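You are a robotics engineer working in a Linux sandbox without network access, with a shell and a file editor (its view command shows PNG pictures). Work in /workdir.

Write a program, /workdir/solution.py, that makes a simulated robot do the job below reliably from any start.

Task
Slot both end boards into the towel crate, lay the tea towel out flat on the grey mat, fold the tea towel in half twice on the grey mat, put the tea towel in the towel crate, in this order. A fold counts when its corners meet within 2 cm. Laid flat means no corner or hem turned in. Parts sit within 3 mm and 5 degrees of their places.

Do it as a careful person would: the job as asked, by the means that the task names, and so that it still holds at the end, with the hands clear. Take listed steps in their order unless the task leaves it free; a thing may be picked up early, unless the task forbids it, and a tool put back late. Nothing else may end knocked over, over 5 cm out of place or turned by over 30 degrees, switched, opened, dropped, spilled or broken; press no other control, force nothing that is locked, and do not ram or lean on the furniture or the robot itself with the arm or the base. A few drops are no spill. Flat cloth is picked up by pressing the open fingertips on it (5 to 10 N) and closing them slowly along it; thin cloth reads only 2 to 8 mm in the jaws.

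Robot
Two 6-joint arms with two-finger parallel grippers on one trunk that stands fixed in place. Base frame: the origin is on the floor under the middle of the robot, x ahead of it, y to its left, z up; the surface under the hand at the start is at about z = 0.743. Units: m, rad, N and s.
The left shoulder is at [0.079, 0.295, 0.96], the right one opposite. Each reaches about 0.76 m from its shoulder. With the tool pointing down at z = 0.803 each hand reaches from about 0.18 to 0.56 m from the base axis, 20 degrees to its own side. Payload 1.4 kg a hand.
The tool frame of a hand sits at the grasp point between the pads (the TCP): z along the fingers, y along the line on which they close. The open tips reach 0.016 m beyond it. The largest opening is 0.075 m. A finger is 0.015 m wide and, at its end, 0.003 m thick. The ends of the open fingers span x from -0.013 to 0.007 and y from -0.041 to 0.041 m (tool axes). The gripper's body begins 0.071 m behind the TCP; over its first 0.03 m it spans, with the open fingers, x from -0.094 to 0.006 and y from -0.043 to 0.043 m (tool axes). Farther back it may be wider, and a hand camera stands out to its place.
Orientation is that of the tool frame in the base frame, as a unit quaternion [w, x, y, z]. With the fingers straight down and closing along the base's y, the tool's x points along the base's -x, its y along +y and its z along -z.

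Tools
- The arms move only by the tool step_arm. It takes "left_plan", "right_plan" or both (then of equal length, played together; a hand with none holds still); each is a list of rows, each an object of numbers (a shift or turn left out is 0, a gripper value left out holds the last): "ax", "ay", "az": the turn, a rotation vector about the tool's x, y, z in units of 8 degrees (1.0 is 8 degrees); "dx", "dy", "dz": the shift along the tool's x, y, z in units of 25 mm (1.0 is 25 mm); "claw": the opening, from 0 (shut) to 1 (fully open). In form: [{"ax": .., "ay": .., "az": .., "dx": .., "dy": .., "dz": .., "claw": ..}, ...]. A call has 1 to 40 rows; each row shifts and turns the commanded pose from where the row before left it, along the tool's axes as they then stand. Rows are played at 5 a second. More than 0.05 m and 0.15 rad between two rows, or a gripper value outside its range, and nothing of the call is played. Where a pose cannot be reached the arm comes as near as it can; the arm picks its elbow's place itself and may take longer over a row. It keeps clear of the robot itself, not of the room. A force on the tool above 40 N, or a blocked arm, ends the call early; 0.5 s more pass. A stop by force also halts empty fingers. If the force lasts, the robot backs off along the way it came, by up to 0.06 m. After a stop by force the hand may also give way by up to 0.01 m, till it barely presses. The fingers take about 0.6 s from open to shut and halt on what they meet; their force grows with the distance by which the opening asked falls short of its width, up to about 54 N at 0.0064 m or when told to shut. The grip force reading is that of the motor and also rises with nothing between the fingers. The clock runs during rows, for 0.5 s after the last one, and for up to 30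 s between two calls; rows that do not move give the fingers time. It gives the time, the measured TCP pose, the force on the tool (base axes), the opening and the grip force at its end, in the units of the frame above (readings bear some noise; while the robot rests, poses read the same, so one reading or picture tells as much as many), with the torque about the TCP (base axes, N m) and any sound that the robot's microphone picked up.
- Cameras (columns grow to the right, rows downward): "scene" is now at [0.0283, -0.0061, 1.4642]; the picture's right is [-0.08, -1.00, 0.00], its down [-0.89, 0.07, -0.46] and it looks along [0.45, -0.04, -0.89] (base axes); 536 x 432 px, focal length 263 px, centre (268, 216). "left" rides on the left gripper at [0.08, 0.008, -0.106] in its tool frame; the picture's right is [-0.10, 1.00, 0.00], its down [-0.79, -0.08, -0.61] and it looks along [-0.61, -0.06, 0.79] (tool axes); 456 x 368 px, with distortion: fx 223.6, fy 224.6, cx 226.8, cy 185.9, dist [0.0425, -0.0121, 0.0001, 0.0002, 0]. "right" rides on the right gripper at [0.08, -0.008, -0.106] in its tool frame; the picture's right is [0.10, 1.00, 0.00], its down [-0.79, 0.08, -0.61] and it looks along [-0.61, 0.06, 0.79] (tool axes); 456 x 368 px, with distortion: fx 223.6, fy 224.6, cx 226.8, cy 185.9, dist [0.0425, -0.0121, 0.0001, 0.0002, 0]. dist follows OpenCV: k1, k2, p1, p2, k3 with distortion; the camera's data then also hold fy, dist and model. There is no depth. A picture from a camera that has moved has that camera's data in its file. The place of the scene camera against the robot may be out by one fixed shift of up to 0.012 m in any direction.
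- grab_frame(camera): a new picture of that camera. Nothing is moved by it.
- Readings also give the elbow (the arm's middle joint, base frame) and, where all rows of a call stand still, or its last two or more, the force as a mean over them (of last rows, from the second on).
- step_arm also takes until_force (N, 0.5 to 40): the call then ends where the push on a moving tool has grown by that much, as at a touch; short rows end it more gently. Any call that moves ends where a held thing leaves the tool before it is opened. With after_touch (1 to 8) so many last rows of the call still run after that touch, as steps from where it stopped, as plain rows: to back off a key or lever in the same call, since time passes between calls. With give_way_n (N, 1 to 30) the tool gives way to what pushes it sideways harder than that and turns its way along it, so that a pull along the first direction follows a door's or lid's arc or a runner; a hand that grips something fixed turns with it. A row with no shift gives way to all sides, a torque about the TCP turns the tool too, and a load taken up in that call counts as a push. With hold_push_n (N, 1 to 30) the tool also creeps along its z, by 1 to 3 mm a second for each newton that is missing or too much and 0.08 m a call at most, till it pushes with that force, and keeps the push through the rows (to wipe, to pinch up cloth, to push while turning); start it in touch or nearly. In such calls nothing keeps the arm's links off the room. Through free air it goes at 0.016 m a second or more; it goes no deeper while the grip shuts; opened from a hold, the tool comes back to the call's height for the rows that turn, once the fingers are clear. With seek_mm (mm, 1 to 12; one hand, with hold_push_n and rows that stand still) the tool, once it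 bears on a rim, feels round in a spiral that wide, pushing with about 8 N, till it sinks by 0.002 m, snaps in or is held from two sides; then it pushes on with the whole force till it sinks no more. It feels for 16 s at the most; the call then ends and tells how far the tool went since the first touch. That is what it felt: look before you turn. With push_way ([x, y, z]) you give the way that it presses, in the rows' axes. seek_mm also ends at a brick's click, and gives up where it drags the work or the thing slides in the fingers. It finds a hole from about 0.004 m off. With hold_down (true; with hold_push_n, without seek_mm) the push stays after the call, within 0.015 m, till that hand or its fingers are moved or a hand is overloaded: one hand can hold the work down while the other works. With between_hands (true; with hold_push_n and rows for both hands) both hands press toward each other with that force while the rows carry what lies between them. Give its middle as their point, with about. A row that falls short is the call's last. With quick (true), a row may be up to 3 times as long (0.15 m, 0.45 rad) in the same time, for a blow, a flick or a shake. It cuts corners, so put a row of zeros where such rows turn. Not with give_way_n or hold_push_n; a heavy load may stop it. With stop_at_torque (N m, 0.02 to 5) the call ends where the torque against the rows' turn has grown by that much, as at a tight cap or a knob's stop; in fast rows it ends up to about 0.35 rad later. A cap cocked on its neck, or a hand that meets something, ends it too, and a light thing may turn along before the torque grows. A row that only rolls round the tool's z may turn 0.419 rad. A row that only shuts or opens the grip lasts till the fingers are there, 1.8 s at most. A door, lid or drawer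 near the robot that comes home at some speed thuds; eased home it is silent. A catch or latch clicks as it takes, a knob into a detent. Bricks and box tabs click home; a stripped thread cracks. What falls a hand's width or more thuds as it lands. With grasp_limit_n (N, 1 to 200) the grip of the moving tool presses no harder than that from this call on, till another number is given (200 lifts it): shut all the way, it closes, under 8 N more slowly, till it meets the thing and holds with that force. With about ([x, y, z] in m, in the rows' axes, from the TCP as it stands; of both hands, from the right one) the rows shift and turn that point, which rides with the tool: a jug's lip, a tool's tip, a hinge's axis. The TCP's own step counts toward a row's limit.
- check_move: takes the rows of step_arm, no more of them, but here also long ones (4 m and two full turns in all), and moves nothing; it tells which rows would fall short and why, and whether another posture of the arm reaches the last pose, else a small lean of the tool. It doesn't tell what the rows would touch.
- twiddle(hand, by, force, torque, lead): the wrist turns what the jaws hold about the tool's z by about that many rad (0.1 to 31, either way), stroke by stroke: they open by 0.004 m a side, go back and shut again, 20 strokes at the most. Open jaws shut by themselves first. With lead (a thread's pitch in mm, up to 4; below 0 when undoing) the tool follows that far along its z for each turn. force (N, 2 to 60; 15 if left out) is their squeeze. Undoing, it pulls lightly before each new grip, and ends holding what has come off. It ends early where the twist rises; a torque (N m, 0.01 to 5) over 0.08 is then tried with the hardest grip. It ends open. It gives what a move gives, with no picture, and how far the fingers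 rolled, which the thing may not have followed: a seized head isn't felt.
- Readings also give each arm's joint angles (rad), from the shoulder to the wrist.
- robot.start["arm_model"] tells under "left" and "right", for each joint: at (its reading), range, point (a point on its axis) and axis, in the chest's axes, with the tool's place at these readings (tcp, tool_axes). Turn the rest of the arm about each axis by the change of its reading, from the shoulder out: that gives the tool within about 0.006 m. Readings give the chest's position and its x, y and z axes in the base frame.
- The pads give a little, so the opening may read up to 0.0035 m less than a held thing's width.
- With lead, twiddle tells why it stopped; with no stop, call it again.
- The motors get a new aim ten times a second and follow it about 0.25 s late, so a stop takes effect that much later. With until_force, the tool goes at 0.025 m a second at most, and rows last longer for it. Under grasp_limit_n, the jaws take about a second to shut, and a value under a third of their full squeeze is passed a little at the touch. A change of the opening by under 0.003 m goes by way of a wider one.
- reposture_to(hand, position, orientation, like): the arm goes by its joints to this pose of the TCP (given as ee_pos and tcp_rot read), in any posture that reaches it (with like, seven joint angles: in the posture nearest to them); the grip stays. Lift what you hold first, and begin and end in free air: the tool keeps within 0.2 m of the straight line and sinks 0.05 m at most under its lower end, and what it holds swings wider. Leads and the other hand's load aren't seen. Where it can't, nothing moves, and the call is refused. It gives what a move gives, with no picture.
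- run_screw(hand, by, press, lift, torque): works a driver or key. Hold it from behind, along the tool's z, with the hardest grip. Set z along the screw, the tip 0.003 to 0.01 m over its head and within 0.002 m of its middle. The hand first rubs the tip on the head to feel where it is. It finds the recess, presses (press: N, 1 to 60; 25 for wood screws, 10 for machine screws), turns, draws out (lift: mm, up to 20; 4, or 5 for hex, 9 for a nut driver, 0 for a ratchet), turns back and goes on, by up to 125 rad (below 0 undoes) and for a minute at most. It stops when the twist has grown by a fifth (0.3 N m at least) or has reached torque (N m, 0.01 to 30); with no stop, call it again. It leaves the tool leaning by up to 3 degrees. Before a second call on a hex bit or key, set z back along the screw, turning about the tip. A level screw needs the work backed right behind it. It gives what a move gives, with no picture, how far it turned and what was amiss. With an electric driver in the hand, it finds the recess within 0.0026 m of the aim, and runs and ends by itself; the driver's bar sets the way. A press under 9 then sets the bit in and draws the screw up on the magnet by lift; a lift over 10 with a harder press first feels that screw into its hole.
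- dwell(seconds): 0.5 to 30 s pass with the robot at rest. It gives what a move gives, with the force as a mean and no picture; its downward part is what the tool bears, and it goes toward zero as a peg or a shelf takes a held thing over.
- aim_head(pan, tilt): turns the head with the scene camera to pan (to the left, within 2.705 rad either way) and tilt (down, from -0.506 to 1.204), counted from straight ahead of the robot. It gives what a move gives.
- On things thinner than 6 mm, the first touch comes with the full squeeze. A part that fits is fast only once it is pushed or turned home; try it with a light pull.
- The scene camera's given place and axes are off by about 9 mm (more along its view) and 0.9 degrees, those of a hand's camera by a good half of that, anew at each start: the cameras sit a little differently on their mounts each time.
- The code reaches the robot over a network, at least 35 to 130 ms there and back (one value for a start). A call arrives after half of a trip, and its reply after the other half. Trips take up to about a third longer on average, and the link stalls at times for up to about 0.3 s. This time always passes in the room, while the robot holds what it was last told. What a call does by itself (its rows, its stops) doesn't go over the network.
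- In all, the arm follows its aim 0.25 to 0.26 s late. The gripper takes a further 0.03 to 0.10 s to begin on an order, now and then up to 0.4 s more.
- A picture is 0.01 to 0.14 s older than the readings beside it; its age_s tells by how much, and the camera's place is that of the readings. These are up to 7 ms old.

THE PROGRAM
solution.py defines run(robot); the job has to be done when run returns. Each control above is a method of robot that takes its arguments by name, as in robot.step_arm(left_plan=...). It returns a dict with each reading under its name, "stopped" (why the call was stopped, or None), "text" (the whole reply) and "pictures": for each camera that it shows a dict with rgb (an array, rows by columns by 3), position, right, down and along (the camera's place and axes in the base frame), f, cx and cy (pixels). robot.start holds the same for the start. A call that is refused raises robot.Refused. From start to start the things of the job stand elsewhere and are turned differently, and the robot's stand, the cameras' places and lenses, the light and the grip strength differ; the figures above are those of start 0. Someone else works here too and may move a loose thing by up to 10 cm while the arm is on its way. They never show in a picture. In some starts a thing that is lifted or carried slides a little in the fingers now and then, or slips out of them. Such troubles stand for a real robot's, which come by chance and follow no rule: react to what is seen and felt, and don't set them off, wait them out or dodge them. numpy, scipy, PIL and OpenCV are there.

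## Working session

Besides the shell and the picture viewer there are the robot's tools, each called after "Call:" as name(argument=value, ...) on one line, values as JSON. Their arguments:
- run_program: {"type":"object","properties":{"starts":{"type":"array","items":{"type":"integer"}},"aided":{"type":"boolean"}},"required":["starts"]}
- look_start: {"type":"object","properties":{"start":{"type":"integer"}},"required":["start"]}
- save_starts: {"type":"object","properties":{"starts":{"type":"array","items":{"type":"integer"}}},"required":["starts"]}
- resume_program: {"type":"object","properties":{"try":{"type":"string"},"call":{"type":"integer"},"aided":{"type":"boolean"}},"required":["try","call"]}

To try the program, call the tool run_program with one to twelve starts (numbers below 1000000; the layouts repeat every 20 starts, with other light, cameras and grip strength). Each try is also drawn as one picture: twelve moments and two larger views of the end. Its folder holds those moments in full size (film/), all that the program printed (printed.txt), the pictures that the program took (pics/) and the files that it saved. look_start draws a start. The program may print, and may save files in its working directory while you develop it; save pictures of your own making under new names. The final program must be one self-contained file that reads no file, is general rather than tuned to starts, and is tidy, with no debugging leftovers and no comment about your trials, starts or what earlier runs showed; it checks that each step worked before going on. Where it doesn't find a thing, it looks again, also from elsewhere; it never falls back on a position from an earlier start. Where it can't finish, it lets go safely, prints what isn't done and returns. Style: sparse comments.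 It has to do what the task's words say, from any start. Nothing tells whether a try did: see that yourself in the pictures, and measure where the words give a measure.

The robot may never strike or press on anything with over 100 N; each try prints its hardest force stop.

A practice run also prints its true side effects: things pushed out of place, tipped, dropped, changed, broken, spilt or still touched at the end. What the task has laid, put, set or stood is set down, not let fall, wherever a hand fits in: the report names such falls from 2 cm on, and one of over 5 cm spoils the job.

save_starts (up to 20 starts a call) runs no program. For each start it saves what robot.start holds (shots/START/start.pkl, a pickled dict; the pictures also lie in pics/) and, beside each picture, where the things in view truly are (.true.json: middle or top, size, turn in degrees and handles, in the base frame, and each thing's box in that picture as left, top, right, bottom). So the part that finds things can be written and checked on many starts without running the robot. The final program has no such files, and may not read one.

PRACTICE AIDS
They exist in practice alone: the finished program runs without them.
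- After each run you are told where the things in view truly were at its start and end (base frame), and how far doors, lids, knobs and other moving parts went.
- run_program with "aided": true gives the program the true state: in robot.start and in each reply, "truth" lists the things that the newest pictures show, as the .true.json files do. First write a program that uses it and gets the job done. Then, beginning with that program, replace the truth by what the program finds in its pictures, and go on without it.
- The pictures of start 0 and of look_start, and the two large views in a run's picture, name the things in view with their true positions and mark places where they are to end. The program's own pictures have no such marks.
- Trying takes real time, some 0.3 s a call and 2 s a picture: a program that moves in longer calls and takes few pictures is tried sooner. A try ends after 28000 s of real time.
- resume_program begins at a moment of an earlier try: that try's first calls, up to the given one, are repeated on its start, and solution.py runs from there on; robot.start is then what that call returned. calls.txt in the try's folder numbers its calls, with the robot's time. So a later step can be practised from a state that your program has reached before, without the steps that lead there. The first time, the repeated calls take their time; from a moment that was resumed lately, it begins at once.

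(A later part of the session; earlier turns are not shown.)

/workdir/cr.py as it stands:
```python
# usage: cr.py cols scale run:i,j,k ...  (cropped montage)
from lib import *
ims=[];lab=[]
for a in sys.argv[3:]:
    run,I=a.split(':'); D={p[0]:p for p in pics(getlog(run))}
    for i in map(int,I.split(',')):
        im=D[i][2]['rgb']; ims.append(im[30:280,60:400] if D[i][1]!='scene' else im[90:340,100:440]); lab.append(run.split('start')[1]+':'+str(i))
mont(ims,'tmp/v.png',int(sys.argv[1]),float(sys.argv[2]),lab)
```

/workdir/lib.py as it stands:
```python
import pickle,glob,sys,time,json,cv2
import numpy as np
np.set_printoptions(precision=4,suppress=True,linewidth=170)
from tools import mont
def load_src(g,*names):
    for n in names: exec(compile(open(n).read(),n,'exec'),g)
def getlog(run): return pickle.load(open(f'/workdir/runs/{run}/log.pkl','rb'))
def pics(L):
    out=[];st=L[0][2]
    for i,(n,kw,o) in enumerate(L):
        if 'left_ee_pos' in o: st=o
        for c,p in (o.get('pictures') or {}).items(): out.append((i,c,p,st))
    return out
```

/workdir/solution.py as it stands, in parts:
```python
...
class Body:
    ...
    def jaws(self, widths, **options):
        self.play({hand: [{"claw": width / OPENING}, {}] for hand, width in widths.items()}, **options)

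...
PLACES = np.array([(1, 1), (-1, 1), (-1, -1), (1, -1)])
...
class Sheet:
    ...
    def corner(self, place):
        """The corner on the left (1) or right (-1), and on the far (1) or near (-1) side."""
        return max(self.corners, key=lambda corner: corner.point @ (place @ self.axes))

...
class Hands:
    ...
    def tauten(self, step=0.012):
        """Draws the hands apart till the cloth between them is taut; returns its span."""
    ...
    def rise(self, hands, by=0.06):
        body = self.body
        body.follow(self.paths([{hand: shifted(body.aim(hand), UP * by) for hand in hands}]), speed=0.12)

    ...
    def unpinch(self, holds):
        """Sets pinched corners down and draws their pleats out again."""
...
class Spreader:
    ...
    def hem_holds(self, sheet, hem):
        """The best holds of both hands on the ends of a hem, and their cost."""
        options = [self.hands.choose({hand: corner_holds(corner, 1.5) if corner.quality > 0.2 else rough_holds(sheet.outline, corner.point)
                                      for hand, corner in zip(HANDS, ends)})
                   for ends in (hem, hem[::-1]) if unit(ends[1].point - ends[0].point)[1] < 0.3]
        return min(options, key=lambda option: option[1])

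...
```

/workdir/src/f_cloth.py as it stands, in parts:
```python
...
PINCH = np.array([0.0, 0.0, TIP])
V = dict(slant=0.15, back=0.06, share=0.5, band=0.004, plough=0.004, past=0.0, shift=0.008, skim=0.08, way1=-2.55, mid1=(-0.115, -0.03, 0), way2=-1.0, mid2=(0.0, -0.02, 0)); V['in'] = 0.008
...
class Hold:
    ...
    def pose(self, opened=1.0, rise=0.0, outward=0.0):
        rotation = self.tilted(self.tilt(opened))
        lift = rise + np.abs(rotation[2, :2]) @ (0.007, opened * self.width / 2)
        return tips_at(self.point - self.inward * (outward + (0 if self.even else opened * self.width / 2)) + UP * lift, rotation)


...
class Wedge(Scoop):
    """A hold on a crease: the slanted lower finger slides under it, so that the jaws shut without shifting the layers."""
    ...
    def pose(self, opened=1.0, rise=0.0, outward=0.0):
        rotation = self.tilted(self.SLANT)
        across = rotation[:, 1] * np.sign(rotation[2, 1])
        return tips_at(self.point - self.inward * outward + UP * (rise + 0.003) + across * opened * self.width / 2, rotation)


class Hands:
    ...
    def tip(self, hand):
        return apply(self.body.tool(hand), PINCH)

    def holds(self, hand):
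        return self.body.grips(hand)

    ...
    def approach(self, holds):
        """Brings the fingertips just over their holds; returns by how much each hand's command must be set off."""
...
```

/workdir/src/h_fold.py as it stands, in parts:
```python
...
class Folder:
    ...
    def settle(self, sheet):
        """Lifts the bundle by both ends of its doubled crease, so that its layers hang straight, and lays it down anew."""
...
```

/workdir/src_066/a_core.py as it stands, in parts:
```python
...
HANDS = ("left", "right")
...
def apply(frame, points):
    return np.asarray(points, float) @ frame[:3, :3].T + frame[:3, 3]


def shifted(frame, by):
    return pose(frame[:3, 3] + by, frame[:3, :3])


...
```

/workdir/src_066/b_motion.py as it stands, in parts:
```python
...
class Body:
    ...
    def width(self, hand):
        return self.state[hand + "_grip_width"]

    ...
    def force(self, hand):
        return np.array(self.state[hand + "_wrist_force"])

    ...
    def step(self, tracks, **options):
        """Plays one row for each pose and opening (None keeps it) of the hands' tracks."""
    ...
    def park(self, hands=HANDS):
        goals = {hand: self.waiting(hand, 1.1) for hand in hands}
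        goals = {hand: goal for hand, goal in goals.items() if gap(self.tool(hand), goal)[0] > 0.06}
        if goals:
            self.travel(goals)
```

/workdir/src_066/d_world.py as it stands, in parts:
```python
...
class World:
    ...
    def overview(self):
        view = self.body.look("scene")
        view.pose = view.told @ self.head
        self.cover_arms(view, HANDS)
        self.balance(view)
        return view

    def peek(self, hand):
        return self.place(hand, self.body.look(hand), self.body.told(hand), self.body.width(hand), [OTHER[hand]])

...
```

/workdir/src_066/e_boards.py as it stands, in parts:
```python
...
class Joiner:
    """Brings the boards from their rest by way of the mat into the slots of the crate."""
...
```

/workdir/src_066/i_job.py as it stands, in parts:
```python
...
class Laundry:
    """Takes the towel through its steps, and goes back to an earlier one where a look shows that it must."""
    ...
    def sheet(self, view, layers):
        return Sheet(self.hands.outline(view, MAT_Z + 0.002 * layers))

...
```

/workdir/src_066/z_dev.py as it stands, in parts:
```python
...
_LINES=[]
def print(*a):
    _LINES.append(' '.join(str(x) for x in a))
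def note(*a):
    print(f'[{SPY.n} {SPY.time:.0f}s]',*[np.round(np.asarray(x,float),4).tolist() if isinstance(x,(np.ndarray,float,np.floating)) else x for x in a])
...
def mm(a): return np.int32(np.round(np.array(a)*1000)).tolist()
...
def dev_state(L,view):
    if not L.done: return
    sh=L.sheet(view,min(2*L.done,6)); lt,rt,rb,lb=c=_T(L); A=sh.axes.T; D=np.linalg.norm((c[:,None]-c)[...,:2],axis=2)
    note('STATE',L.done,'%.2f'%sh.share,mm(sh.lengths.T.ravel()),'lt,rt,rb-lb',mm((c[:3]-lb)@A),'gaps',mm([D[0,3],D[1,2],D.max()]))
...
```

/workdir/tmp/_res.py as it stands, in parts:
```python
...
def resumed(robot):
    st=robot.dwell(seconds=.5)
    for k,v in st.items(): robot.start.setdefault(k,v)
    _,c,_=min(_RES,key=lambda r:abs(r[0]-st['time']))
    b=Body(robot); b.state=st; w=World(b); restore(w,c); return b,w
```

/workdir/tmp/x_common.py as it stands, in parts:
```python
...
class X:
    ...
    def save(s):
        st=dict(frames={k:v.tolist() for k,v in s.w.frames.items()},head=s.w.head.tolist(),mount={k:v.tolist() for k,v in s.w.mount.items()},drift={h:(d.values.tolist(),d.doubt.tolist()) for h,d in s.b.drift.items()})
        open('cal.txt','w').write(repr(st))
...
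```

```bash
cd /workdir && cut -c1-200 runs/067_start1/out.txt | grep -v "^ " | head -30; tail -n 8 runs/067_start1/calls.txt | cut -c1-200; python3 - <<'EOF'
import pickle
L=pickle.load(open('runs/067_start1/log.pkl','rb'))
for i,(n,kw,o) in enumerate(L):
    if o.get('pictures'): print(i,list(o['pictures']),end='; ')
o=L[-1][2]
print({k:v for k,v in o.items() if k not in('pictures','truth','text')})
EOF
./py cr.py 3 1.3 067_start1:18,33,35,36; python3 - <<'EOF'
from PIL import Image
import glob
a=Image.open('/workdir/tmp/v.png'); f=Image.open(sorted(glob.glob('/workdir/runs/067_start1/film/*'))[-1]).crop((150,80,520,330)).resize((740,500))
a.paste(f.resize((481,325)),(a.size[0]//3,a.size[1]//2)); a.save('/workdir/tmp/v.png')
EOF
```

```text
[7 507s] pinch {'left': ([461, 153], -10, 0.045, 0.0, 'c1:133', 0.0027), 'right': ([380, -245], 169, 0.045, 0.0, 'c2:131', 0.0028)}
[12 511s] taut 0.0131 0.4123
[18 527s] STATE 1 0.52 [441, 433, 164, 158] lt,rt,rb-lb [[-1, 3], [-435, 8], [-434, 4]] gaps [3, 4, 435]
! [18 527s] STATE 1 0.52 [441, 433, 164, 158] lt,rt,rb-lb [[-1, 3], [-435, 8], [-434, 4]] gaps [3, 4, 435]
[22 533s] gather [1.0, -0.01, -0.003] behind 3 745 0.0699 [-5.0, 0.7, 6.6]
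[23 534s] gather [1.0, -0.01, 0.001] behind 0 745 0.07 [-0.4, -1.0, 3.4]
[24 536s] gather [0.765, -0.01, 0.001] behind 9 744 0.0533 [8.6, -0.8, 1.8]
[25 537s] gather [0.532, -0.01, 0.008] behind 7 744 0.0371 [1.7, -2.0, 4.0]
[26 538s] gather [0.3, -0.01, 0.013] behind -1 745 0.0239 [-5.6, -3.0, 5.0]
[27 540s] gather [0.0, 0.02, 0.008] behind -5 756 0.0032 [-7.6, -0.7, -1.0]
[29 541s] scooped 421 0
[33 560s] STATE 2 0.27 [208, 221, 169, 164] lt,rt,rb-lb [[-1, 3], [4, 10], [-12, 6]] gaps [3, 16, 16]
! [33 560s] STATE 2 0.27 [208, 221, 169, 164] lt,rt,rb-lb [[-1, 3], [4, 10], [-12, 6]] gaps [3, 16, 16]
CRASH ^^^^^^^^^^^^^^^^^^^^^^^^^^^^^^^^^^
<run_path>.Halted: stopped in row 9 (left hand): the force on the tool passed its limit at 40 N (the readings are from after the stop); the commanded pose is now the measured one

288 554.2 s step_arm
289 559.8 s step_arm
290 559.9 s grab_frame
291 565.8 s step_arm
292 565.9 s grab_frame
293 566.1 s grab_frame
294 567.4 s step_arm
295 569.8 s step_arm
0 ['scene']; 2 ['scene']; 4 ['left']; 5 ['right']; 18 ['scene']; 20 ['right']; 29 ['right']; 33 ['scene']; 35 ['left']; 36 ['right']; {'stopped': 'stopped in row 9 (left hand): the force on the tool passed its limit at 40 N (the readings are from after the stop); the commanded pose is now the measured one', 'time': 569.8, 'left_ee_pos': [0.3298, 0.1126, 0.7835], 'left_tcp_rot': [0.371, 0.632, 0.641, 0.23], 'left_wrist_force': [-0.9, -0.5, 1.4], 'left_ft_torque': [0.05, 0.0, 0.05], 'left_grip_width': 0.0496, 'left_grip_force': 0.0, 'left_joint angles': [0.967, 0.473, 0.0, 2.693, -0.778, 2.131, -0.817], 'left_elbow': [0.1393, 0.1837, 1.1975], 'right_ee_pos': [0.3592, -0.0539, 0.7676], 'right_tcp_rot': [0.145, 0.54, 0.737, 0.378], 'right_wrist_force': [0.0, 0.0, 0.2], 'right_ft_torque': [0.03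, 0.02, 0.08], 'right_grip_width': 0.0498, 'right_grip_force': 0.0, 'right_joint angles': [0.583, 0.641, 0.0, 2.656, -0.99, 1.58, 1.843], 'right_elbow': [0.2104, -0.2037, 1.172], "left joints allow a turn about the tool's z of": [0.524, -2.967], "right joints allow a turn about the tool's z of": [0.175, -4.014], 'chest position': [0.0002, 0.0002, 0.9599], 'chest axes': [[1.0, 0.0, 0.0], [0.0, 1.0, 0.0], [0.0, 0.0, 1.0]], 'head pan, tilt': [0.0, 1.1], 'stops so far': '1, the hardest at 40 N', 'stopped in row 9 (left hand)': 'the force on the tool passed its limit at 40 N (the readings are from after the stop); the commanded pose is now the measured one'}
```

View /workdir/tmp/v.png

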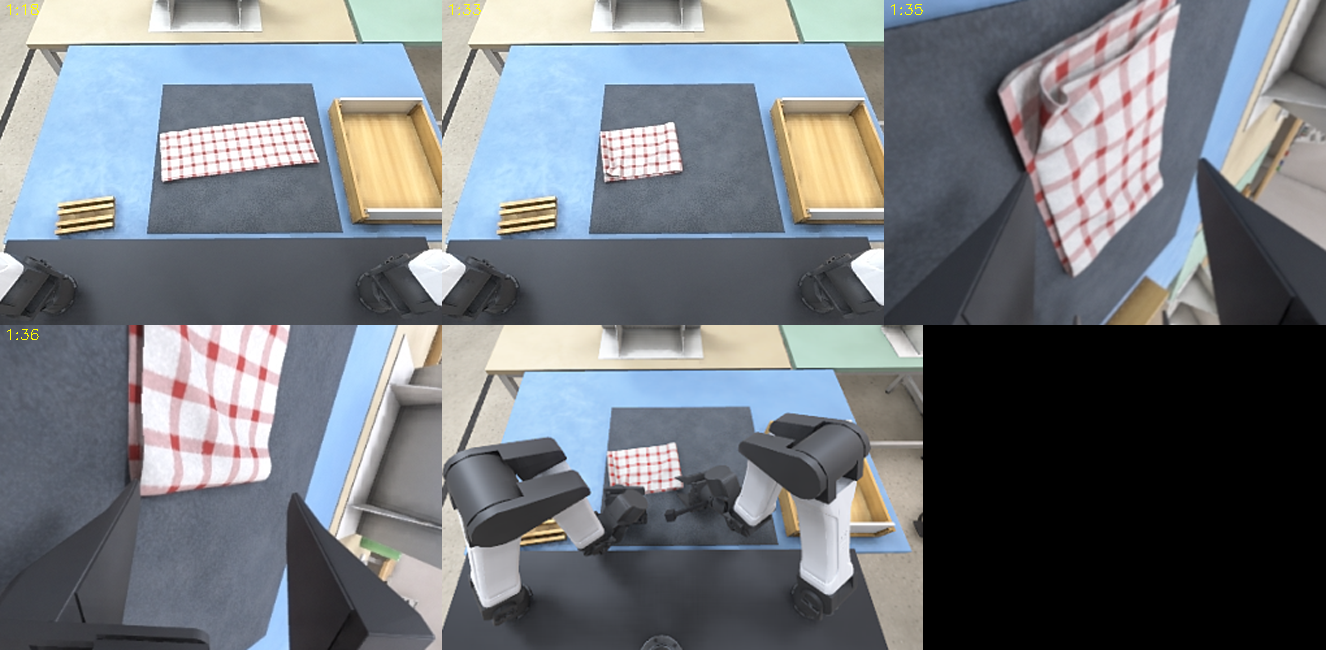

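```bash
cd /workdir && cat > tmp/x15.py <<'EOF'

def run(robot):
    b,w=resumed(robot); J=Joiner(w); La=Laundry(w,J); H=La.hands; F=La.folder; _IDX[:]=[1,2,3,0]; V['cam']='scene'
    def state(done):
        La.done=done; b.park(); v=w.overview(); dev_state(La,v); done and print('!',_LINES[-1]); return La.sheet(v,2*done or 1)
    def wedge(holds):
        body, offsets, deep = b, H.approach(holds), -Wedge.DEPTH - 0.014
        def play(*steps):
            body.step({hand: [(shifted(hold.pose(*step), offsets[hand]), step[0] * hold.width) for step in steps] for hand, hold in holds.items()})
            note(np.round(steps[-1],3),*[(mm(H.tip(h)-apply(hold.pose(steps[-1][0],0,steps[-1][2]),PINCH)),b.force(h).tolist(),b.width(h)) for h,hold in holds.items()])
        play(*((1, rise, 0) for rise in (0.008, 0.002, 0.002)))
        play((1,-.001,0))
        for outward in np.linspace(0, deep, 7)[1:]: play((1,-.001,outward))
        for h in HANDS: w.peek(h)
        play(*((opened, -0.001, deep) for opened in (1, 0.8, 0.6, 0.4, 0.2, 0, 0)), (0, 0.005, deep), (0, 0.02, deep))
        for h in HANDS: w.peek(h)
    H.wedge=wedge
    F.settle(state(2)); state(2)
EOF
./mkres tmp/x15.py 067_start1:33
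```

```text
(no output)
```

Call:
resume_program(try="067_start1", call=290, aided=true)

```text
start 1: the program ran to its end; ended at 573 s after 10 calls; force stops 1, the hardest at 40 N; side effects: none; picture: runs/068_start1/film.png
truly, at the start (base frame, m): end board middle [0.223, 0.329, 0.778], turned -82.0 degrees; end board middle [0.273, 0.336, 0.778], turned -82.0 degrees; tea towel middle [0.498, 0.309, 0.759], its own corners [[0.451, 0.386, 0.741], [0.403, 0.274, 0.741], [0.595, 0.3, 0.741], [0.554, 0.376, 0.741]], 24% lying open; grey mat top [0.445, -0.07, 0.743], turned -90.0 degrees; towel crate top [0.405, -0.465, 0.748], turned -90.0 degrees; board rest middle [0.248, 0.332, 0.75], turned -82.0 degrees
truly, at the end (base frame, m): end board middle [0.234, -0.469, 0.781], turned 90.0 degrees; end board middle [0.564, -0.473, 0.781], turned -90.0 degrees; tea towel middle [0.436, 0.052, 0.747], its own corners [[0.489, 0.166, 0.748], [0.492, 0.165, 0.75], [0.498, 0.171, 0.752], [0.497, 0.155, 0.754]], 27% lying open; grey mat top [0.445, -0.07, 0.743], turned -90.0 degrees; board rest middle [0.247, 0.332, 0.75], turned -82.0 degrees; towel crate middle [0.4, -0.47, 0.77], turned -91.0 degrees
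! [2 561s] STATE 2 0.27 [207, 221, 163, 165] lt,rt,rb-lb [[-2, 3], [3, 10], [-12, 6]] gaps [3, 16, 16]
CRASH            ~~~~^^^^^^^^^^^^^^^^^^^
  File "solution.py", line 2288, in play
    body.step({hand: [(shifted(hold.pose(*step), offsets[hand]), step[0] * hold.width) for step in steps] for hand, hold in holds.items()})
    ~~~~~~~~~^^^^^^^^^^^^^^^^^^^^^^^^^^^^^^^^^^^^^^^^^^^^^^^^^^^^^^^^^^^^^^^^^^^^^^^^^^^^^^^^^^^^^^^^^^^^^^^^^^^^^^^^^^^^^^^^^^^^^^^^^^^^^^
  File "solution.py", line 368, in step
    raise Halted(reason)
<run_path>.Halted: stopped in row 1 (left hand): the force on the tool passed its limit at 40 N (the readings are from after the stop); the commanded pose is now the measured one

wall 10 cpu 1
```

```bash
cd /workdir && cut -c1-200 runs/068_start1/out.txt | grep -v "^[ !]" | head -30; cat allp.sh; ./allp.sh 4 0.8 068_start1 3 60
```

```text
[2 561s] STATE 2 0.27 [207, 221, 163, 165] lt,rt,rb-lb [[-2, 3], [3, 10], [-12, 6]] gaps [3, 16, 16]
[7 570s] [1.0, 0.002, 0.0] ([-2, 1, 1], [-1.8, 1.2, 2.9], 0.0499) ([-4, -2, 0], [0.0, -0.6, 1.7], 0.0498)
[8 571s] [1.0, -0.001, 0.0] ([-2, 1, 0], [-1.6, 1.5, 6.9], 0.0499) ([-3, -1, -2], [-3.0, -3.2, 5.2], 0.0498)
[9 572s] [1.0, -0.001, -0.009] ([-8, 0, 0], [-10.1, -0.3, 10.2], 0.0493) ([-10, -3, -2], [-10.6, -4.4, 9.2], 0.0498)
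CRASH            ~~~~^^^^^^^^^^^^^^^^^^^
<run_path>.Halted: stopped in row 1 (left hand): the force on the tool passed its limit at 40 N (the readings are from after the stop); the commanded pose is now the measured one

#!/bin/bash
# allp.sh cols scale run [from [to]]
I=$(awk -v a=${4:-0} -v b=${5:-99999} 'BEGIN{}{print}' /dev/null; python3 -c "
import pickle
L=pickle.load(open('runs/$3/log.pkl','rb'))
print(','.join(str(i) for i,(n,k,o) in enumerate(L) if n=='grab_frame' and ${4:-0}<=i<=${5:-99999}))")
./py cr.py $1 $2 $3:$I
```

View /workdir/tmp/v.png

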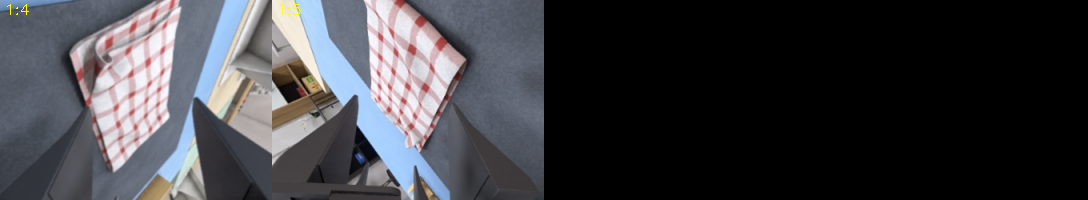

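```bash
cd /workdir && sed -i 's/        play((1,-.001,0))/        play((1,.001,0))/; s/play((1,-.001,outward))/play((1,.003,outward))/; s/(opened, -0.001, deep)/(opened, 0.003, deep)/' tmp/x15.py && ./mkres tmp/x15.py 067_start1:33
```

```text
(no output)
```

Call:
resume_program(try="067_start1", call=290, aided=true)

```text
start 1: the program ran to its end; ended at 594 s after 27 calls; force stops 0; side effects: none; picture: runs/069_start1/film.png
truly, at the start (base frame, m): end board middle [0.223, 0.329, 0.778], turned -82.0 degrees; end board middle [0.273, 0.336, 0.778], turned -82.0 degrees; tea towel middle [0.498, 0.309, 0.759], its own corners [[0.451, 0.386, 0.741], [0.403, 0.274, 0.741], [0.595, 0.3, 0.741], [0.554, 0.376, 0.741]], 24% lying open; grey mat top [0.445, -0.07, 0.743], turned -90.0 degrees; towel crate top [0.405, -0.465, 0.748], turned -90.0 degrees; board rest middle [0.248, 0.332, 0.75], turned -82.0 degrees
truly, at the end (base frame, m): end board middle [0.234, -0.469, 0.781], turned 90.0 degrees; end board middle [0.564, -0.473, 0.781], turned -90.0 degrees; tea towel middle [0.479, -0.028, 0.748], its own corners [[0.523, 0.061, 0.754], [0.545, 0.077, 0.753], [0.546, 0.081, 0.765], [0.514, 0.08, 0.763]], 25% lying open; grey mat top [0.445, -0.07, 0.743], turned -90.0 degrees; towel crate top [0.4, -0.47, 0.748], turned -91.0 degrees; board rest middle [0.247, 0.332, 0.75], turned -82.0 degrees; towel crate middle [0.4, -0.47, 0.77], turned -91.0 degrees
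! [2 561s] STATE 2 0.27 [207, 221, 167, 165] lt,rt,rb-lb [[-1, 3], [3, 10], [-12, 6]] gaps [3, 16, 16]
! [27 594s] STATE 2 0.26 [208, 216, 147, 165] lt,rt,rb-lb [[14, 24], [17, 25], [20, -7]] gaps [27, 32, 32]
wall 68 cpu 3
```

```bash
cd /workdir && cut -c1-200 runs/069_start1/out.txt | grep -v "^[ !]" | head -30; ./allp.sh 4 1 069_start1 6 60
```

```text
[2 561s] STATE 2 0.27 [207, 221, 167, 165] lt,rt,rb-lb [[-1, 3], [3, 10], [-12, 6]] gaps [3, 16, 16]
[7 570s] [1.0, 0.002, 0.0] ([-2, 1, 0], [-1.3, 1.2, 2.2], 0.0495) ([-2, -1, 1], [-0.6, -1.3, -4.6], 0.0501)
[8 571s] [1.0, 0.001, 0.0] ([-2, 1, 0], [-1.1, 0.2, 2.8], 0.0495) ([-2, 0, 0], [1.3, -0.7, -2.6], 0.0501)
[9 572s] [1.0, 0.003, -0.009] ([-2, 2, 0], [-1.3, 0.0, 2.6], 0.0495) ([-2, -1, 1], [-2.8, -0.6, 2.9], 0.0501)
[10 572s] [1.0, 0.003, -0.017] ([-2, 1, 2], [-1.9, 0.5, 1.3], 0.0495) ([-1, 0, 3], [-0.5, -0.1, 0.7], 0.0501)
[11 573s] [1.0, 0.003, -0.026] ([-2, 0, 1], [-1.5, 0.8, 2.1], 0.0495) ([-1, 1, 4], [-1.9, -2.5, -1.8], 0.0501)
[12 574s] [1.0, 0.003, -0.035] ([-3, 0, 2], [-0.8, -1.0, -4.0], 0.0494) ([-1, 0, 4], [-2.5, -1.0, 1.5], 0.0501)
[13 574s] [1.0, 0.003, -0.043] ([-3, 0, 2], [-0.8, -0.1, 1.2], 0.0494) ([-2, 1, 4], [-2.1, -0.4, 1.1], 0.0501)
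[14 575s] [1.0, 0.003, -0.052] ([-3, 0, 2], [-2.8, 1.4, -3.0], 0.0494) ([-2, 2, 4], [-3.4, -0.7, 3.2], 0.0501)
[17 578s] [0.0, 0.02, -0.052] ([1, 0, 19], [1.4, -0.5, -3.3], 0.0041) ([0, 1, 20], [1.3, 1.1, -2.8], 0.0061)
[20 578s] wedged [[490, 176, 747], [493, 175, 748], [500, 181, 751], [491, 166, 753]] 0.23
[22 580s] up [[409, 143, 774], [407, 150, 777], [429, 155, 785], [429, 153, 820]] 0.1
[27 594s] STATE 2 0.26 [208, 216, 147, 165] lt,rt,rb-lb [[14, 24], [17, 25], [20, -7]] gaps [27, 32, 32]
```

View /workdir/tmp/v.png

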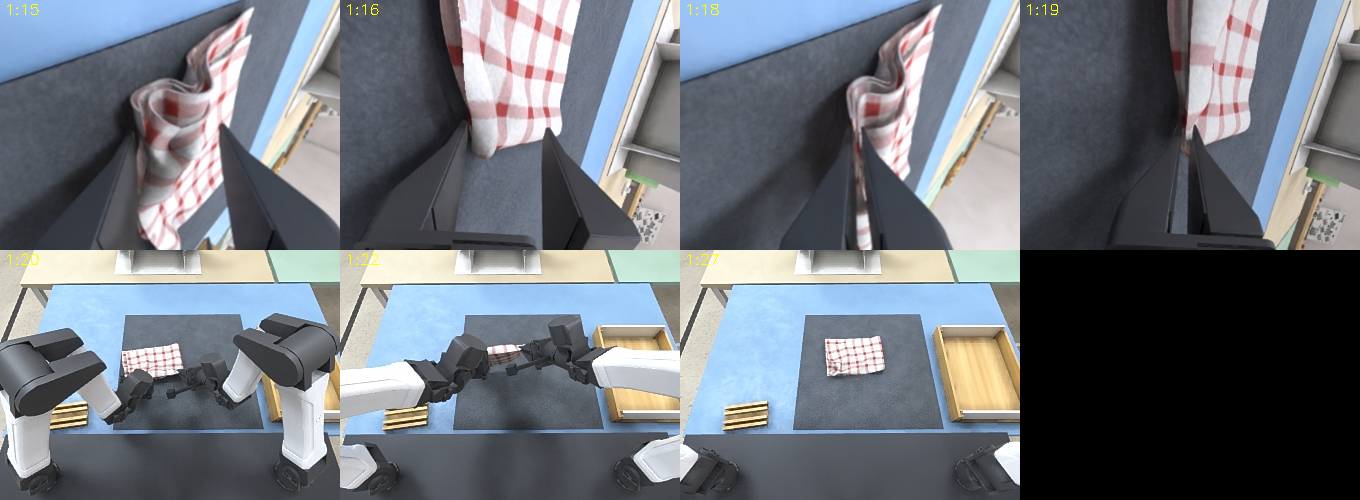

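```bash
cd /workdir && cat tmp/sum.py | head -30; for s in 105 109 101; do echo == $s; grep -E "look|corners|relay|FLAT|failed|hang" runs/052_start$s/out.txt | sed 's/\[[0-9]* /[/' | cut -c1-120 | head -48; done
```

```text
import sys,re
for r in sys.argv[1:]:
    out=[]
    for l in open(r+'/out.txt'):
        m=re.match(r'\[(\d+) (\d+)s\] (\S+) ?(.*)',l)
        if not m: continue
        n,t,k,x=m.groups()
        if k=='look':
            a=x.split(); q=''.join(str(min(9,int(float(v)*10))) for v in re.search(r'\[(.*?)\]',x)[1].split(',')); out.append(f"|{n}:{a[0][1:] if a[0][0]=='0' else a[0]}"+(f" q{q}" if float(a[0])>.6 else '')+(f" d{a[-1]}" if float(a[0])>.95 else ''))
        elif k=='BOARDS': out.append('B'+t)
        elif k=='relay': out.append('to' if x=='True' else 'aw')
        elif k=='neighbours': out.append('nb' if x!='[]' else 'n0')
        elif k=='hang': out.append('h'+x[2:4])
        elif k=='taut' and float(x.split()[1])<.35: out.append('s'+x.split()[1][2:4])
        elif k=='failed' and out: out.append('F('+x[4:26]+')')
        elif k=='FLAT': out.append('FLAT')
        elif k=='STATE': g=re.search(r'gaps \[(\d+), (\d+), (\d+)',x); out.append('S'+x[0]+(f'({g[1]},{g[2]})' if int(g[3])>300 else f'({g[3]})'))
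    print(r.split('start')[1],' '.join(out))
== 105
[183s] look 0.23 0.24 [0.0, 0.0, 0.6, 0.0] [243, 205, 130, 105] dent 122
[201s] hang 0.2974 [142, 274, 335, 204]
[237s] look 0.51 0.5 [0.8, 0.0, 0.0, 0.9] [434, 399, 16, 262] dent 117
[254s] hang 0.4203 [-24, 190, 441, 350]
[316s] look 0.49 0.47 [0.1, 0.4, 0.9, 0.6] [394, 416, 272, 53] dent 137
[316s] relay False
[353s] look 0.48 0.45 [0.8, 0.0, 0.1, 0.0] [181, 468, 257, 230] dent 103
[378s] hang 0.5476 [201, -27, 358, 468]
[439s] look 0.87 0.83 [0.0, 0.3, 0.4, 0.8] [387, 424, 268, 249] dent 35
[439s] relay False
[473s] look 1.01 0.96 [0.8, 0.9, 0.7, 0.7] [439, 425, 316, 307] dent 24
[473s] relay True
[506s] look 1.02 0.97 [0.8, 0.8, 0.3, 0.6] [427, 431, 308, 311] dent 9
[506s] corners [(3, 0.95), (3, 0.87), (4, 0.96), (5, 0.94)]
[506s] relay False
[539s] look 1.02 0.97 [0.7, 0.9, 0.6, 0.9] [433, 428, 319, 320] dent 23
[539s] relay True
[572s] look 1.02 0.97 [0.6, 0.8, 0.5, 0.8] [424, 434, 307, 310] dent 11
[572s] corners [(2, 0.95), (5, 0.9), (4, 0.85), (11, 0.92)]
[572s] relay False
[605s] look 1.02 0.96 [0.6, 0.7, 0.6, 0.2] [431, 419, 315, 310] dent 19
[605s] relay True
[638s] look 0.96 0.91 [0.6, 0.8, 0.3, 0.5] [417, 410, 282, 308] dent 28
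[638s] relay False
[673s] look 0.99 0.94 [0.9, 0.8, 0.8, 0.8] [428, 424, 315, 304] dent 28
[673s] relay False
[707s] look 0.98 0.93 [0.7, 0.8, 0.6, 0.4] [429, 418, 315, 301] dent 27
[707s] relay True
[741s] look 0.94 0.91 [0.7, 0.8, 0.0, 0.8] [422, 413, 297, 288] dent 17
[759s] hang 0.5028 [219, 7, 371, 440]
[819s] look 0.79 0.75 [0.5, 0.0, 0.7, 0.4] [385, 407, 264, 279] dent 46
[819s] relay False
[852s] look 0.97 0.92 [0.8, 0.1, 0.4, 0.3] [425, 390, 294, 310] dent 23
[852s] relay True
[894s] look 0.99 0.94 [0.5, 0.0, 0.3, 0.5] [385, 416, 302, 311] dent 26
[894s] relay False
[927s] look 1.00 0.95 [0.8, 0.0, 0.4, 0.0] [418, 422, 281, 290] dent 18
[927s] relay True
[961s] look 0.96 0.91 [0.2, 0.0, 0.8, 0.8] [392, 437, 279, 294] dent 27
[961s] relay False
[993s] look 1.01 0.96 [0.7, 0.0, 0.0, 0.9] [394, 415, 299, 312] dent 17
[993s] relay True
== 109
[188s] look 0.23 0.24 [0.0, 0.2, 0.8, 0.0] [256, 209, 127, 109] dent 125
[207s] hang 0.4555 [411, 433, 120, 88]
[272s] look 0.47 0.46 [0.0, 0.2, 0.9, 0.6] [388, 364, 288, 95] dent 137
[290s] hang 0.5274 [289, -2, 365, 482]
[354s] look 0.87 0.84 [0.4, 0.0, 0.6, 0.9] [392, 437, 275, 271] dent 31
[354s] relay False
[390s] look 1.04 1.0 [0.9, 0.9, 0.0, 0.8] [438, 428, 297, 319] dent 11
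[390s] corners [(3, 0.97), (19, 0.96), (3, 0.96), (4, 0.96)]
[390s] relay True
[435s] look 0.99 0.94 [0.0, 0.8, 0.1, 0.6] [424, 438, 295, 268] dent 16
[435s] relay False
[470s] look 1.03 0.98 [0.8, 0.8, 0.0, 0.9] [434, 402, 311, 316] dent 17
[470s] relay True
[514s] look 1.00 0.96 [0.8, 0.8, 0.1, 0.8] [427, 418, 318, 304] dent 11
[514s] corners [(2, 0.97), (16, 0.96), (8, 0.94), (5, 0.95)]
[514s] relay True
[549s] look 1.02 0.98 [0.2, 0.8, 0.0, 0.8] [428, 424, 316, 292] dent 10
[549s] corners [(2, 0.97), (8, 0.88), (12, 0.96), (17, 0.95)]
[549s] relay False
[584s] look 0.98 0.93 [0.8, 0.9, 0.0, 0.7] [431, 406, 284, 314] dent 35
[584s] relay True
[619s] look 1.01 0.97 [0.1, 0.0, 0.2, 0.6] [401, 426, 318, 293] dent 17
[619s] relay False
[669s] look 1.01 0.96 [0.8, 0.2, 0.7, 0.6] [426, 443, 287, 311] dent 13
[669s] corners [(3, 0.97), (11, 0.96), (11, 0.96), (4, 0.93)]
[669s] FLAT 0.96 {'plough': 0.006, 'past': 0.005, 'shift': 0.01}
[709s] look 0.54 0.52 [0.6, 0.8, 0.7, 0.8] [433, 436, 174, 159] dent 88
[709s] relay False
[754s] look 0.56 0.54 [0.0, 0.6, 0.4, 0.8] [370, 430, 139, 242] dent 96
[771s] hang 0.4638 [372, 469, 273, 9]
[835s] look 0.84 0.8 [0.1, 0.2, 0.7, 0.9] [413, 439, 280, 239] dent 36
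[835s] relay False
[870s] look 1.03 0.99 [0.0, 0.9, 0.6, 0.7] [427, 433, 316, 300] dent 13
[870s] corners [(1, 0.96), (7, 0.93), (9, 0.96), (25, 0.96)]
[870s] relay False
[914s] look 1.00 0.95 [0.0, 0.8, 0.7, 0.7] [427, 424, 320, 291] dent 22
[914s] relay False
[950s] look 1.03 0.99 [0.0, 0.8, 0.3, 0.9] [420, 427, 315, 306] dent 11
[950s] corners [(6, 0.94), (4, 0.94), (9, 0.96), (13, 0.97)]
[950s] relay True
[985s] look 0.99 0.94 [0.5, 0.6, 0.3, 0.9] [418, 431, 287, 292] dent 17
[985s] relay False
== 101
[188s] look 0.23 0.24 [0.0, 0.0, 0.7, 0.0] [242, 210, 131, 110] dent 120
[207s] hang 0.4383 [413, 430, 144, 89]
[245s] look 0.29 0.29 [0.0, 0.0, 0.5, 0.3] [370, 369, 138, 64] dent 143
[262s] hang 0.4948 [95, 134, 447, 425]
[298s] look 0.58 0.56 [0.0, 0.0, 0.2, 0.0] [354, 392, 187, 207] dent 86
[315s] hang 0.3757 [358, 314, 39, 6]
[351s] look 0.62 0.6 [0.0, 0.6, 0.0, 0.8] [374, 379, 256, 164] dent 91
[370s] hang 0.5564 [449, 336, 6, 286]
[407s] look 0.53 0.51 [0.0, 0.0, 0.9, 0.8] [432, 247, 188, 281] dent 97
[424s] hang 0.4511 [278, -2, 357, 478]
[487s] look 0.86 0.83 [0.6, 0.2, 0.8, 0.7] [407, 430, 272, 274] dent 32
[487s] relay False
[522s] look 1.03 0.99 [0.9, 0.8, 0.5, 0.7] [435, 426, 319, 321] dent 7
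[522s] corners [(2, 0.97), (4, 0.97), (6, 0.96), (7, 0.96)]
[522s] FLAT 0.99 {'plough': 0.006, 'past': 0.005, 'shift': 0.006}
[599s] look 0.26 0.25 [0.8, 0.5, 0.5, 0.4] [203, 241, 170, 148] dent 125
[628s] hang 0.1013 [75, 54, 162, 64]
[637s] failed the towel is no longer where it was seen
[656s] look 0.16 0.14 [0.0, 0.3, 0.0, 0.7] [138, 176, 128, 118] dent 132
[673s] hang 0.4758 [134, 18, 309, 370]
[713s] look 0.51 0.5 [0.0, 0.0, 0.0, 0.0] [389, 303, 256, 140] dent 93
[730s] hang 0.3845 [9, 277, 351, 195]
[766s] look 0.43 0.42 [0.2, 0.0, 0.0, 0.4] [375, 345, 65, 285] dent 124
[784s] hang 0.441 [273, 15, 342, 442]
[847s] look 0.68 0.66 [0.5, 0.4, 0.7, 0.9] [348, 408, 206, 276] dent 78
[847s] relay False
[882s] look 1.00 0.96 [0.9, 0.0, 0.0, 0.7] [418, 419, 316, 317] dent 19
[882s] relay True
[925s] look 0.97 0.93 [0.7, 0.2, 0.7, 0.8] [413, 442, 303, 299] dent 18
[925s] relay False
[959s] look 1.00 0.96 [0.6, 0.1, 0.8, 0.9] [421, 435, 304, 322] dent 14
[959s] corners [(2, 0.96), (2, 0.95), (8, 0.91), (10, 0.97)]
[959s] FLAT 0.96 {'plough': 0.003, 'past': 0.005, 'shift': 0.01}
```

```bash
cd /workdir && cat tmp/looks2.py; ./py tmp/looks2.py 5 0.9 "look (1\.|0\.9)" 052_start105 052_start109
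```

```text
# usage: looks.py cols scale tag run...   rectified scene pictures at notes with that tag
from replay import *
import re
load_all(globals()); note=lambda *a:None
ims=[];lab=[]
for run in sys.argv[4:]:
    L,b,w,goto=rebuild(globals(),run)
    for l in open(f'runs/{run}/out.txt'):
        m=re.match(r'\[(\d+) \d+s\] (%s)'%sys.argv[3],l)
        if not m: continue
        i=int(m[1])
        while L[i][0]!='grab_frame' or L[i][1]['camera']!='scene': i-=1
        v=goto(i); ch=Chart(v,CLOTH_Z,Hands(w).outline(v).points.mean(0),(.26,.34),.001)
        ims.append(np.uint8(ch.rgb.clip(0,255))[::-1,::-1].copy()); lab.append(run.split('start')[1]+':'+str(i))
mont(ims,'tmp/v.png',int(sys.argv[1]),float(sys.argv[2]),lab)
```

View /workdir/tmp/v.png

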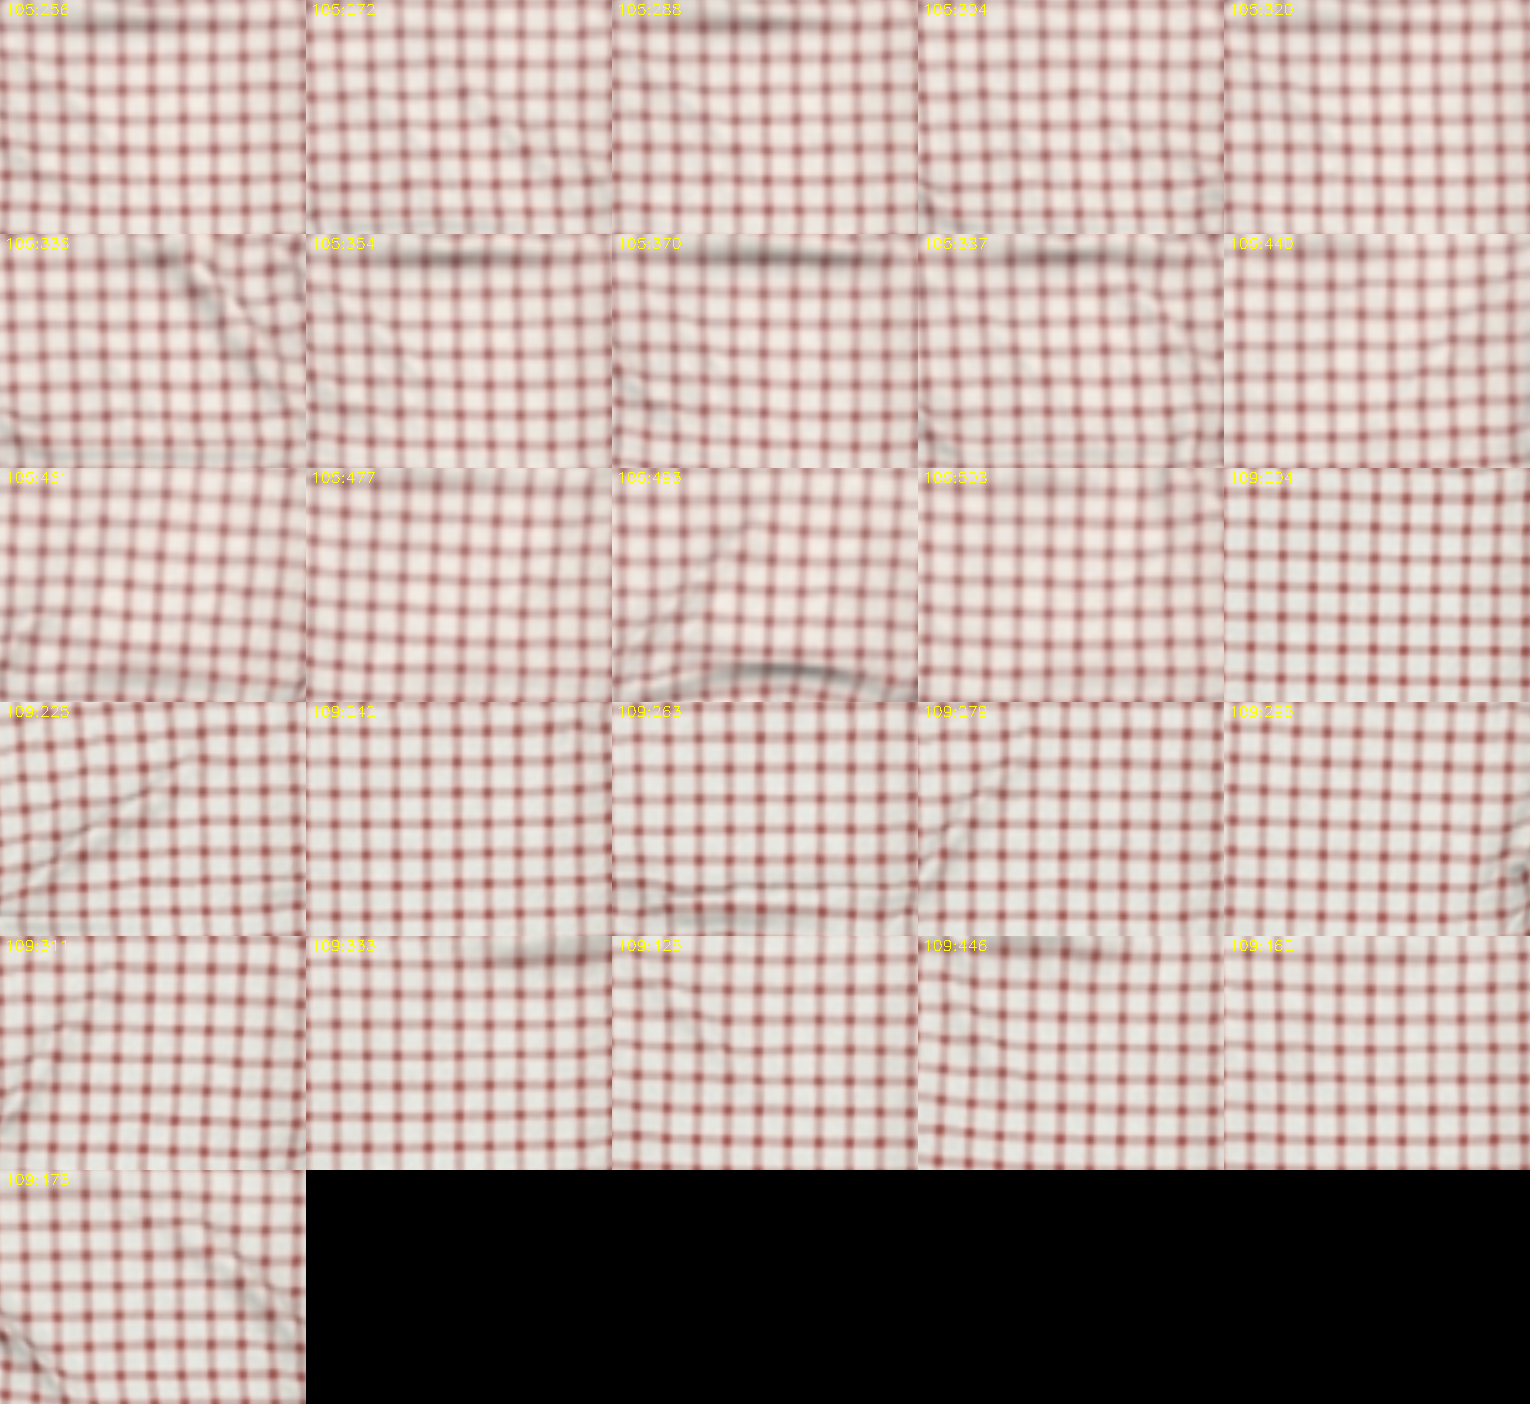

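```bash
cd /workdir && sed 's/(.26,.34),.001/(.38,.5),.0015/' tmp/looks2.py > tmp/looks3.py; ./py tmp/looks3.py 5 0.9 "look (1\.|0\.9)" 052_start105 052_start109
```

```text
(no output)
```

View /workdir/tmp/v.png

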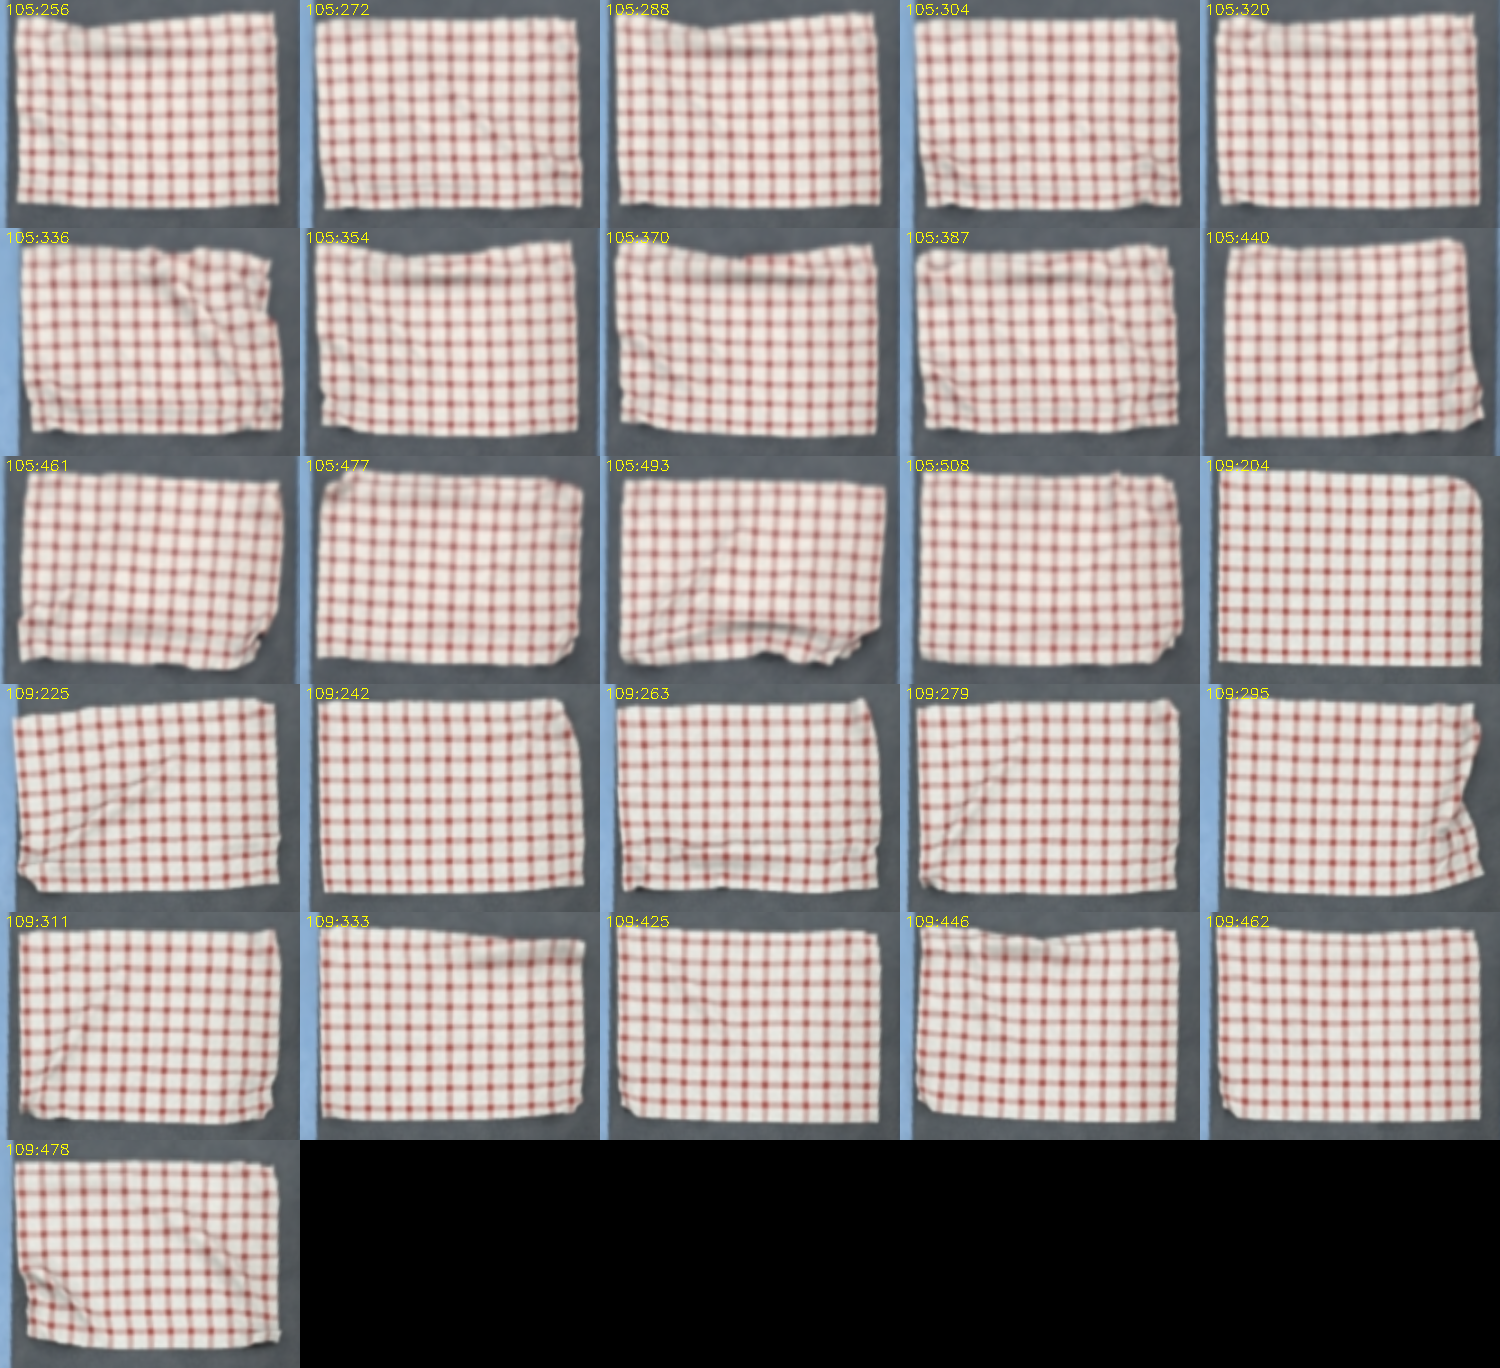

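```bash
cd /workdir && grep -l grasp_limit runs/*/solution.py | sed 's/_start.*//' | uniq | tr '\n' ' '; grep -n grasp_limit src/*.py tmp/x*.py | head; python3 - <<'EOF'
import pickle,glob,numpy as np,re,collections
C=collections.Counter()
for f in glob.glob('runs/052_*/out.txt'):
    for l in open(f):
        if ' pinch ' in l:
            for w in re.findall(r"', ([0-9.e-]+)\)",l): C[round(float(w)*2000)/2]+=1
print(sorted(C.items()))
EOF
cat > tmp/x15.py <<'EOF'

def run(robot):
    b,w=resumed(robot); J=Joiner(w); La=Laundry(w,J); H=La.hands; F=La.folder; _IDX[:]=[1,2,3,0]; V['cam']='scene'
    sh=La.sheet(w.overview(),1)
    def say(t): print('!',t,*[(b.width(h),b.state[h+'_grip_force']) for h in HANDS])
    for a in (.0015,.0008,.0003,0): b.jaws(dict.fromkeys(HANDS,.02)); b.jaws(dict.fromkeys(HANDS,a)); say(('empty',a))
    holds,_=La.spreader.hem_holds(sh,[sh.corner(p) for p in PLACES[2:]])
    for a in (.0015,.0008,.0003,0):
        tracks={}
        for hand, offset in H.approach(holds).items():
            hold, sink = holds[hand], b.sink(hand, holds[hand].push)
            steps = [(1, rise) for rise in (0.008, 0, -sink / 2, -sink, -sink, -sink)]
            steps += [(share, -sink) for share in (*np.linspace(1, 0, 11)[1:], 0)] + [(0, rise) for rise in (-sink / 2, 0.005, 0.02)]
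            tracks[hand] = [(shifted(hold.pose(share, rise), offset), max(share * hold.width,a)) for share, rise in steps]
        b.step(tracks); say(a); H.rise(HANDS,.025); H.tauten(.006); say('taut')
        H.unpinch(holds)
    b.park(); w.overview()
EOF
./mkres tmp/x15.py 018_start1:257
```

```text
[(0.0, 24), (0.5, 3), (1.5, 4), (2.0, 90), (2.5, 196), (3.0, 43), (3.5, 10), (4.0, 15), (4.5, 8), (5.5, 3), (6.0, 1), (6.5, 2), (7.0, 2), (8.0, 2), (8.5, 2)]
```

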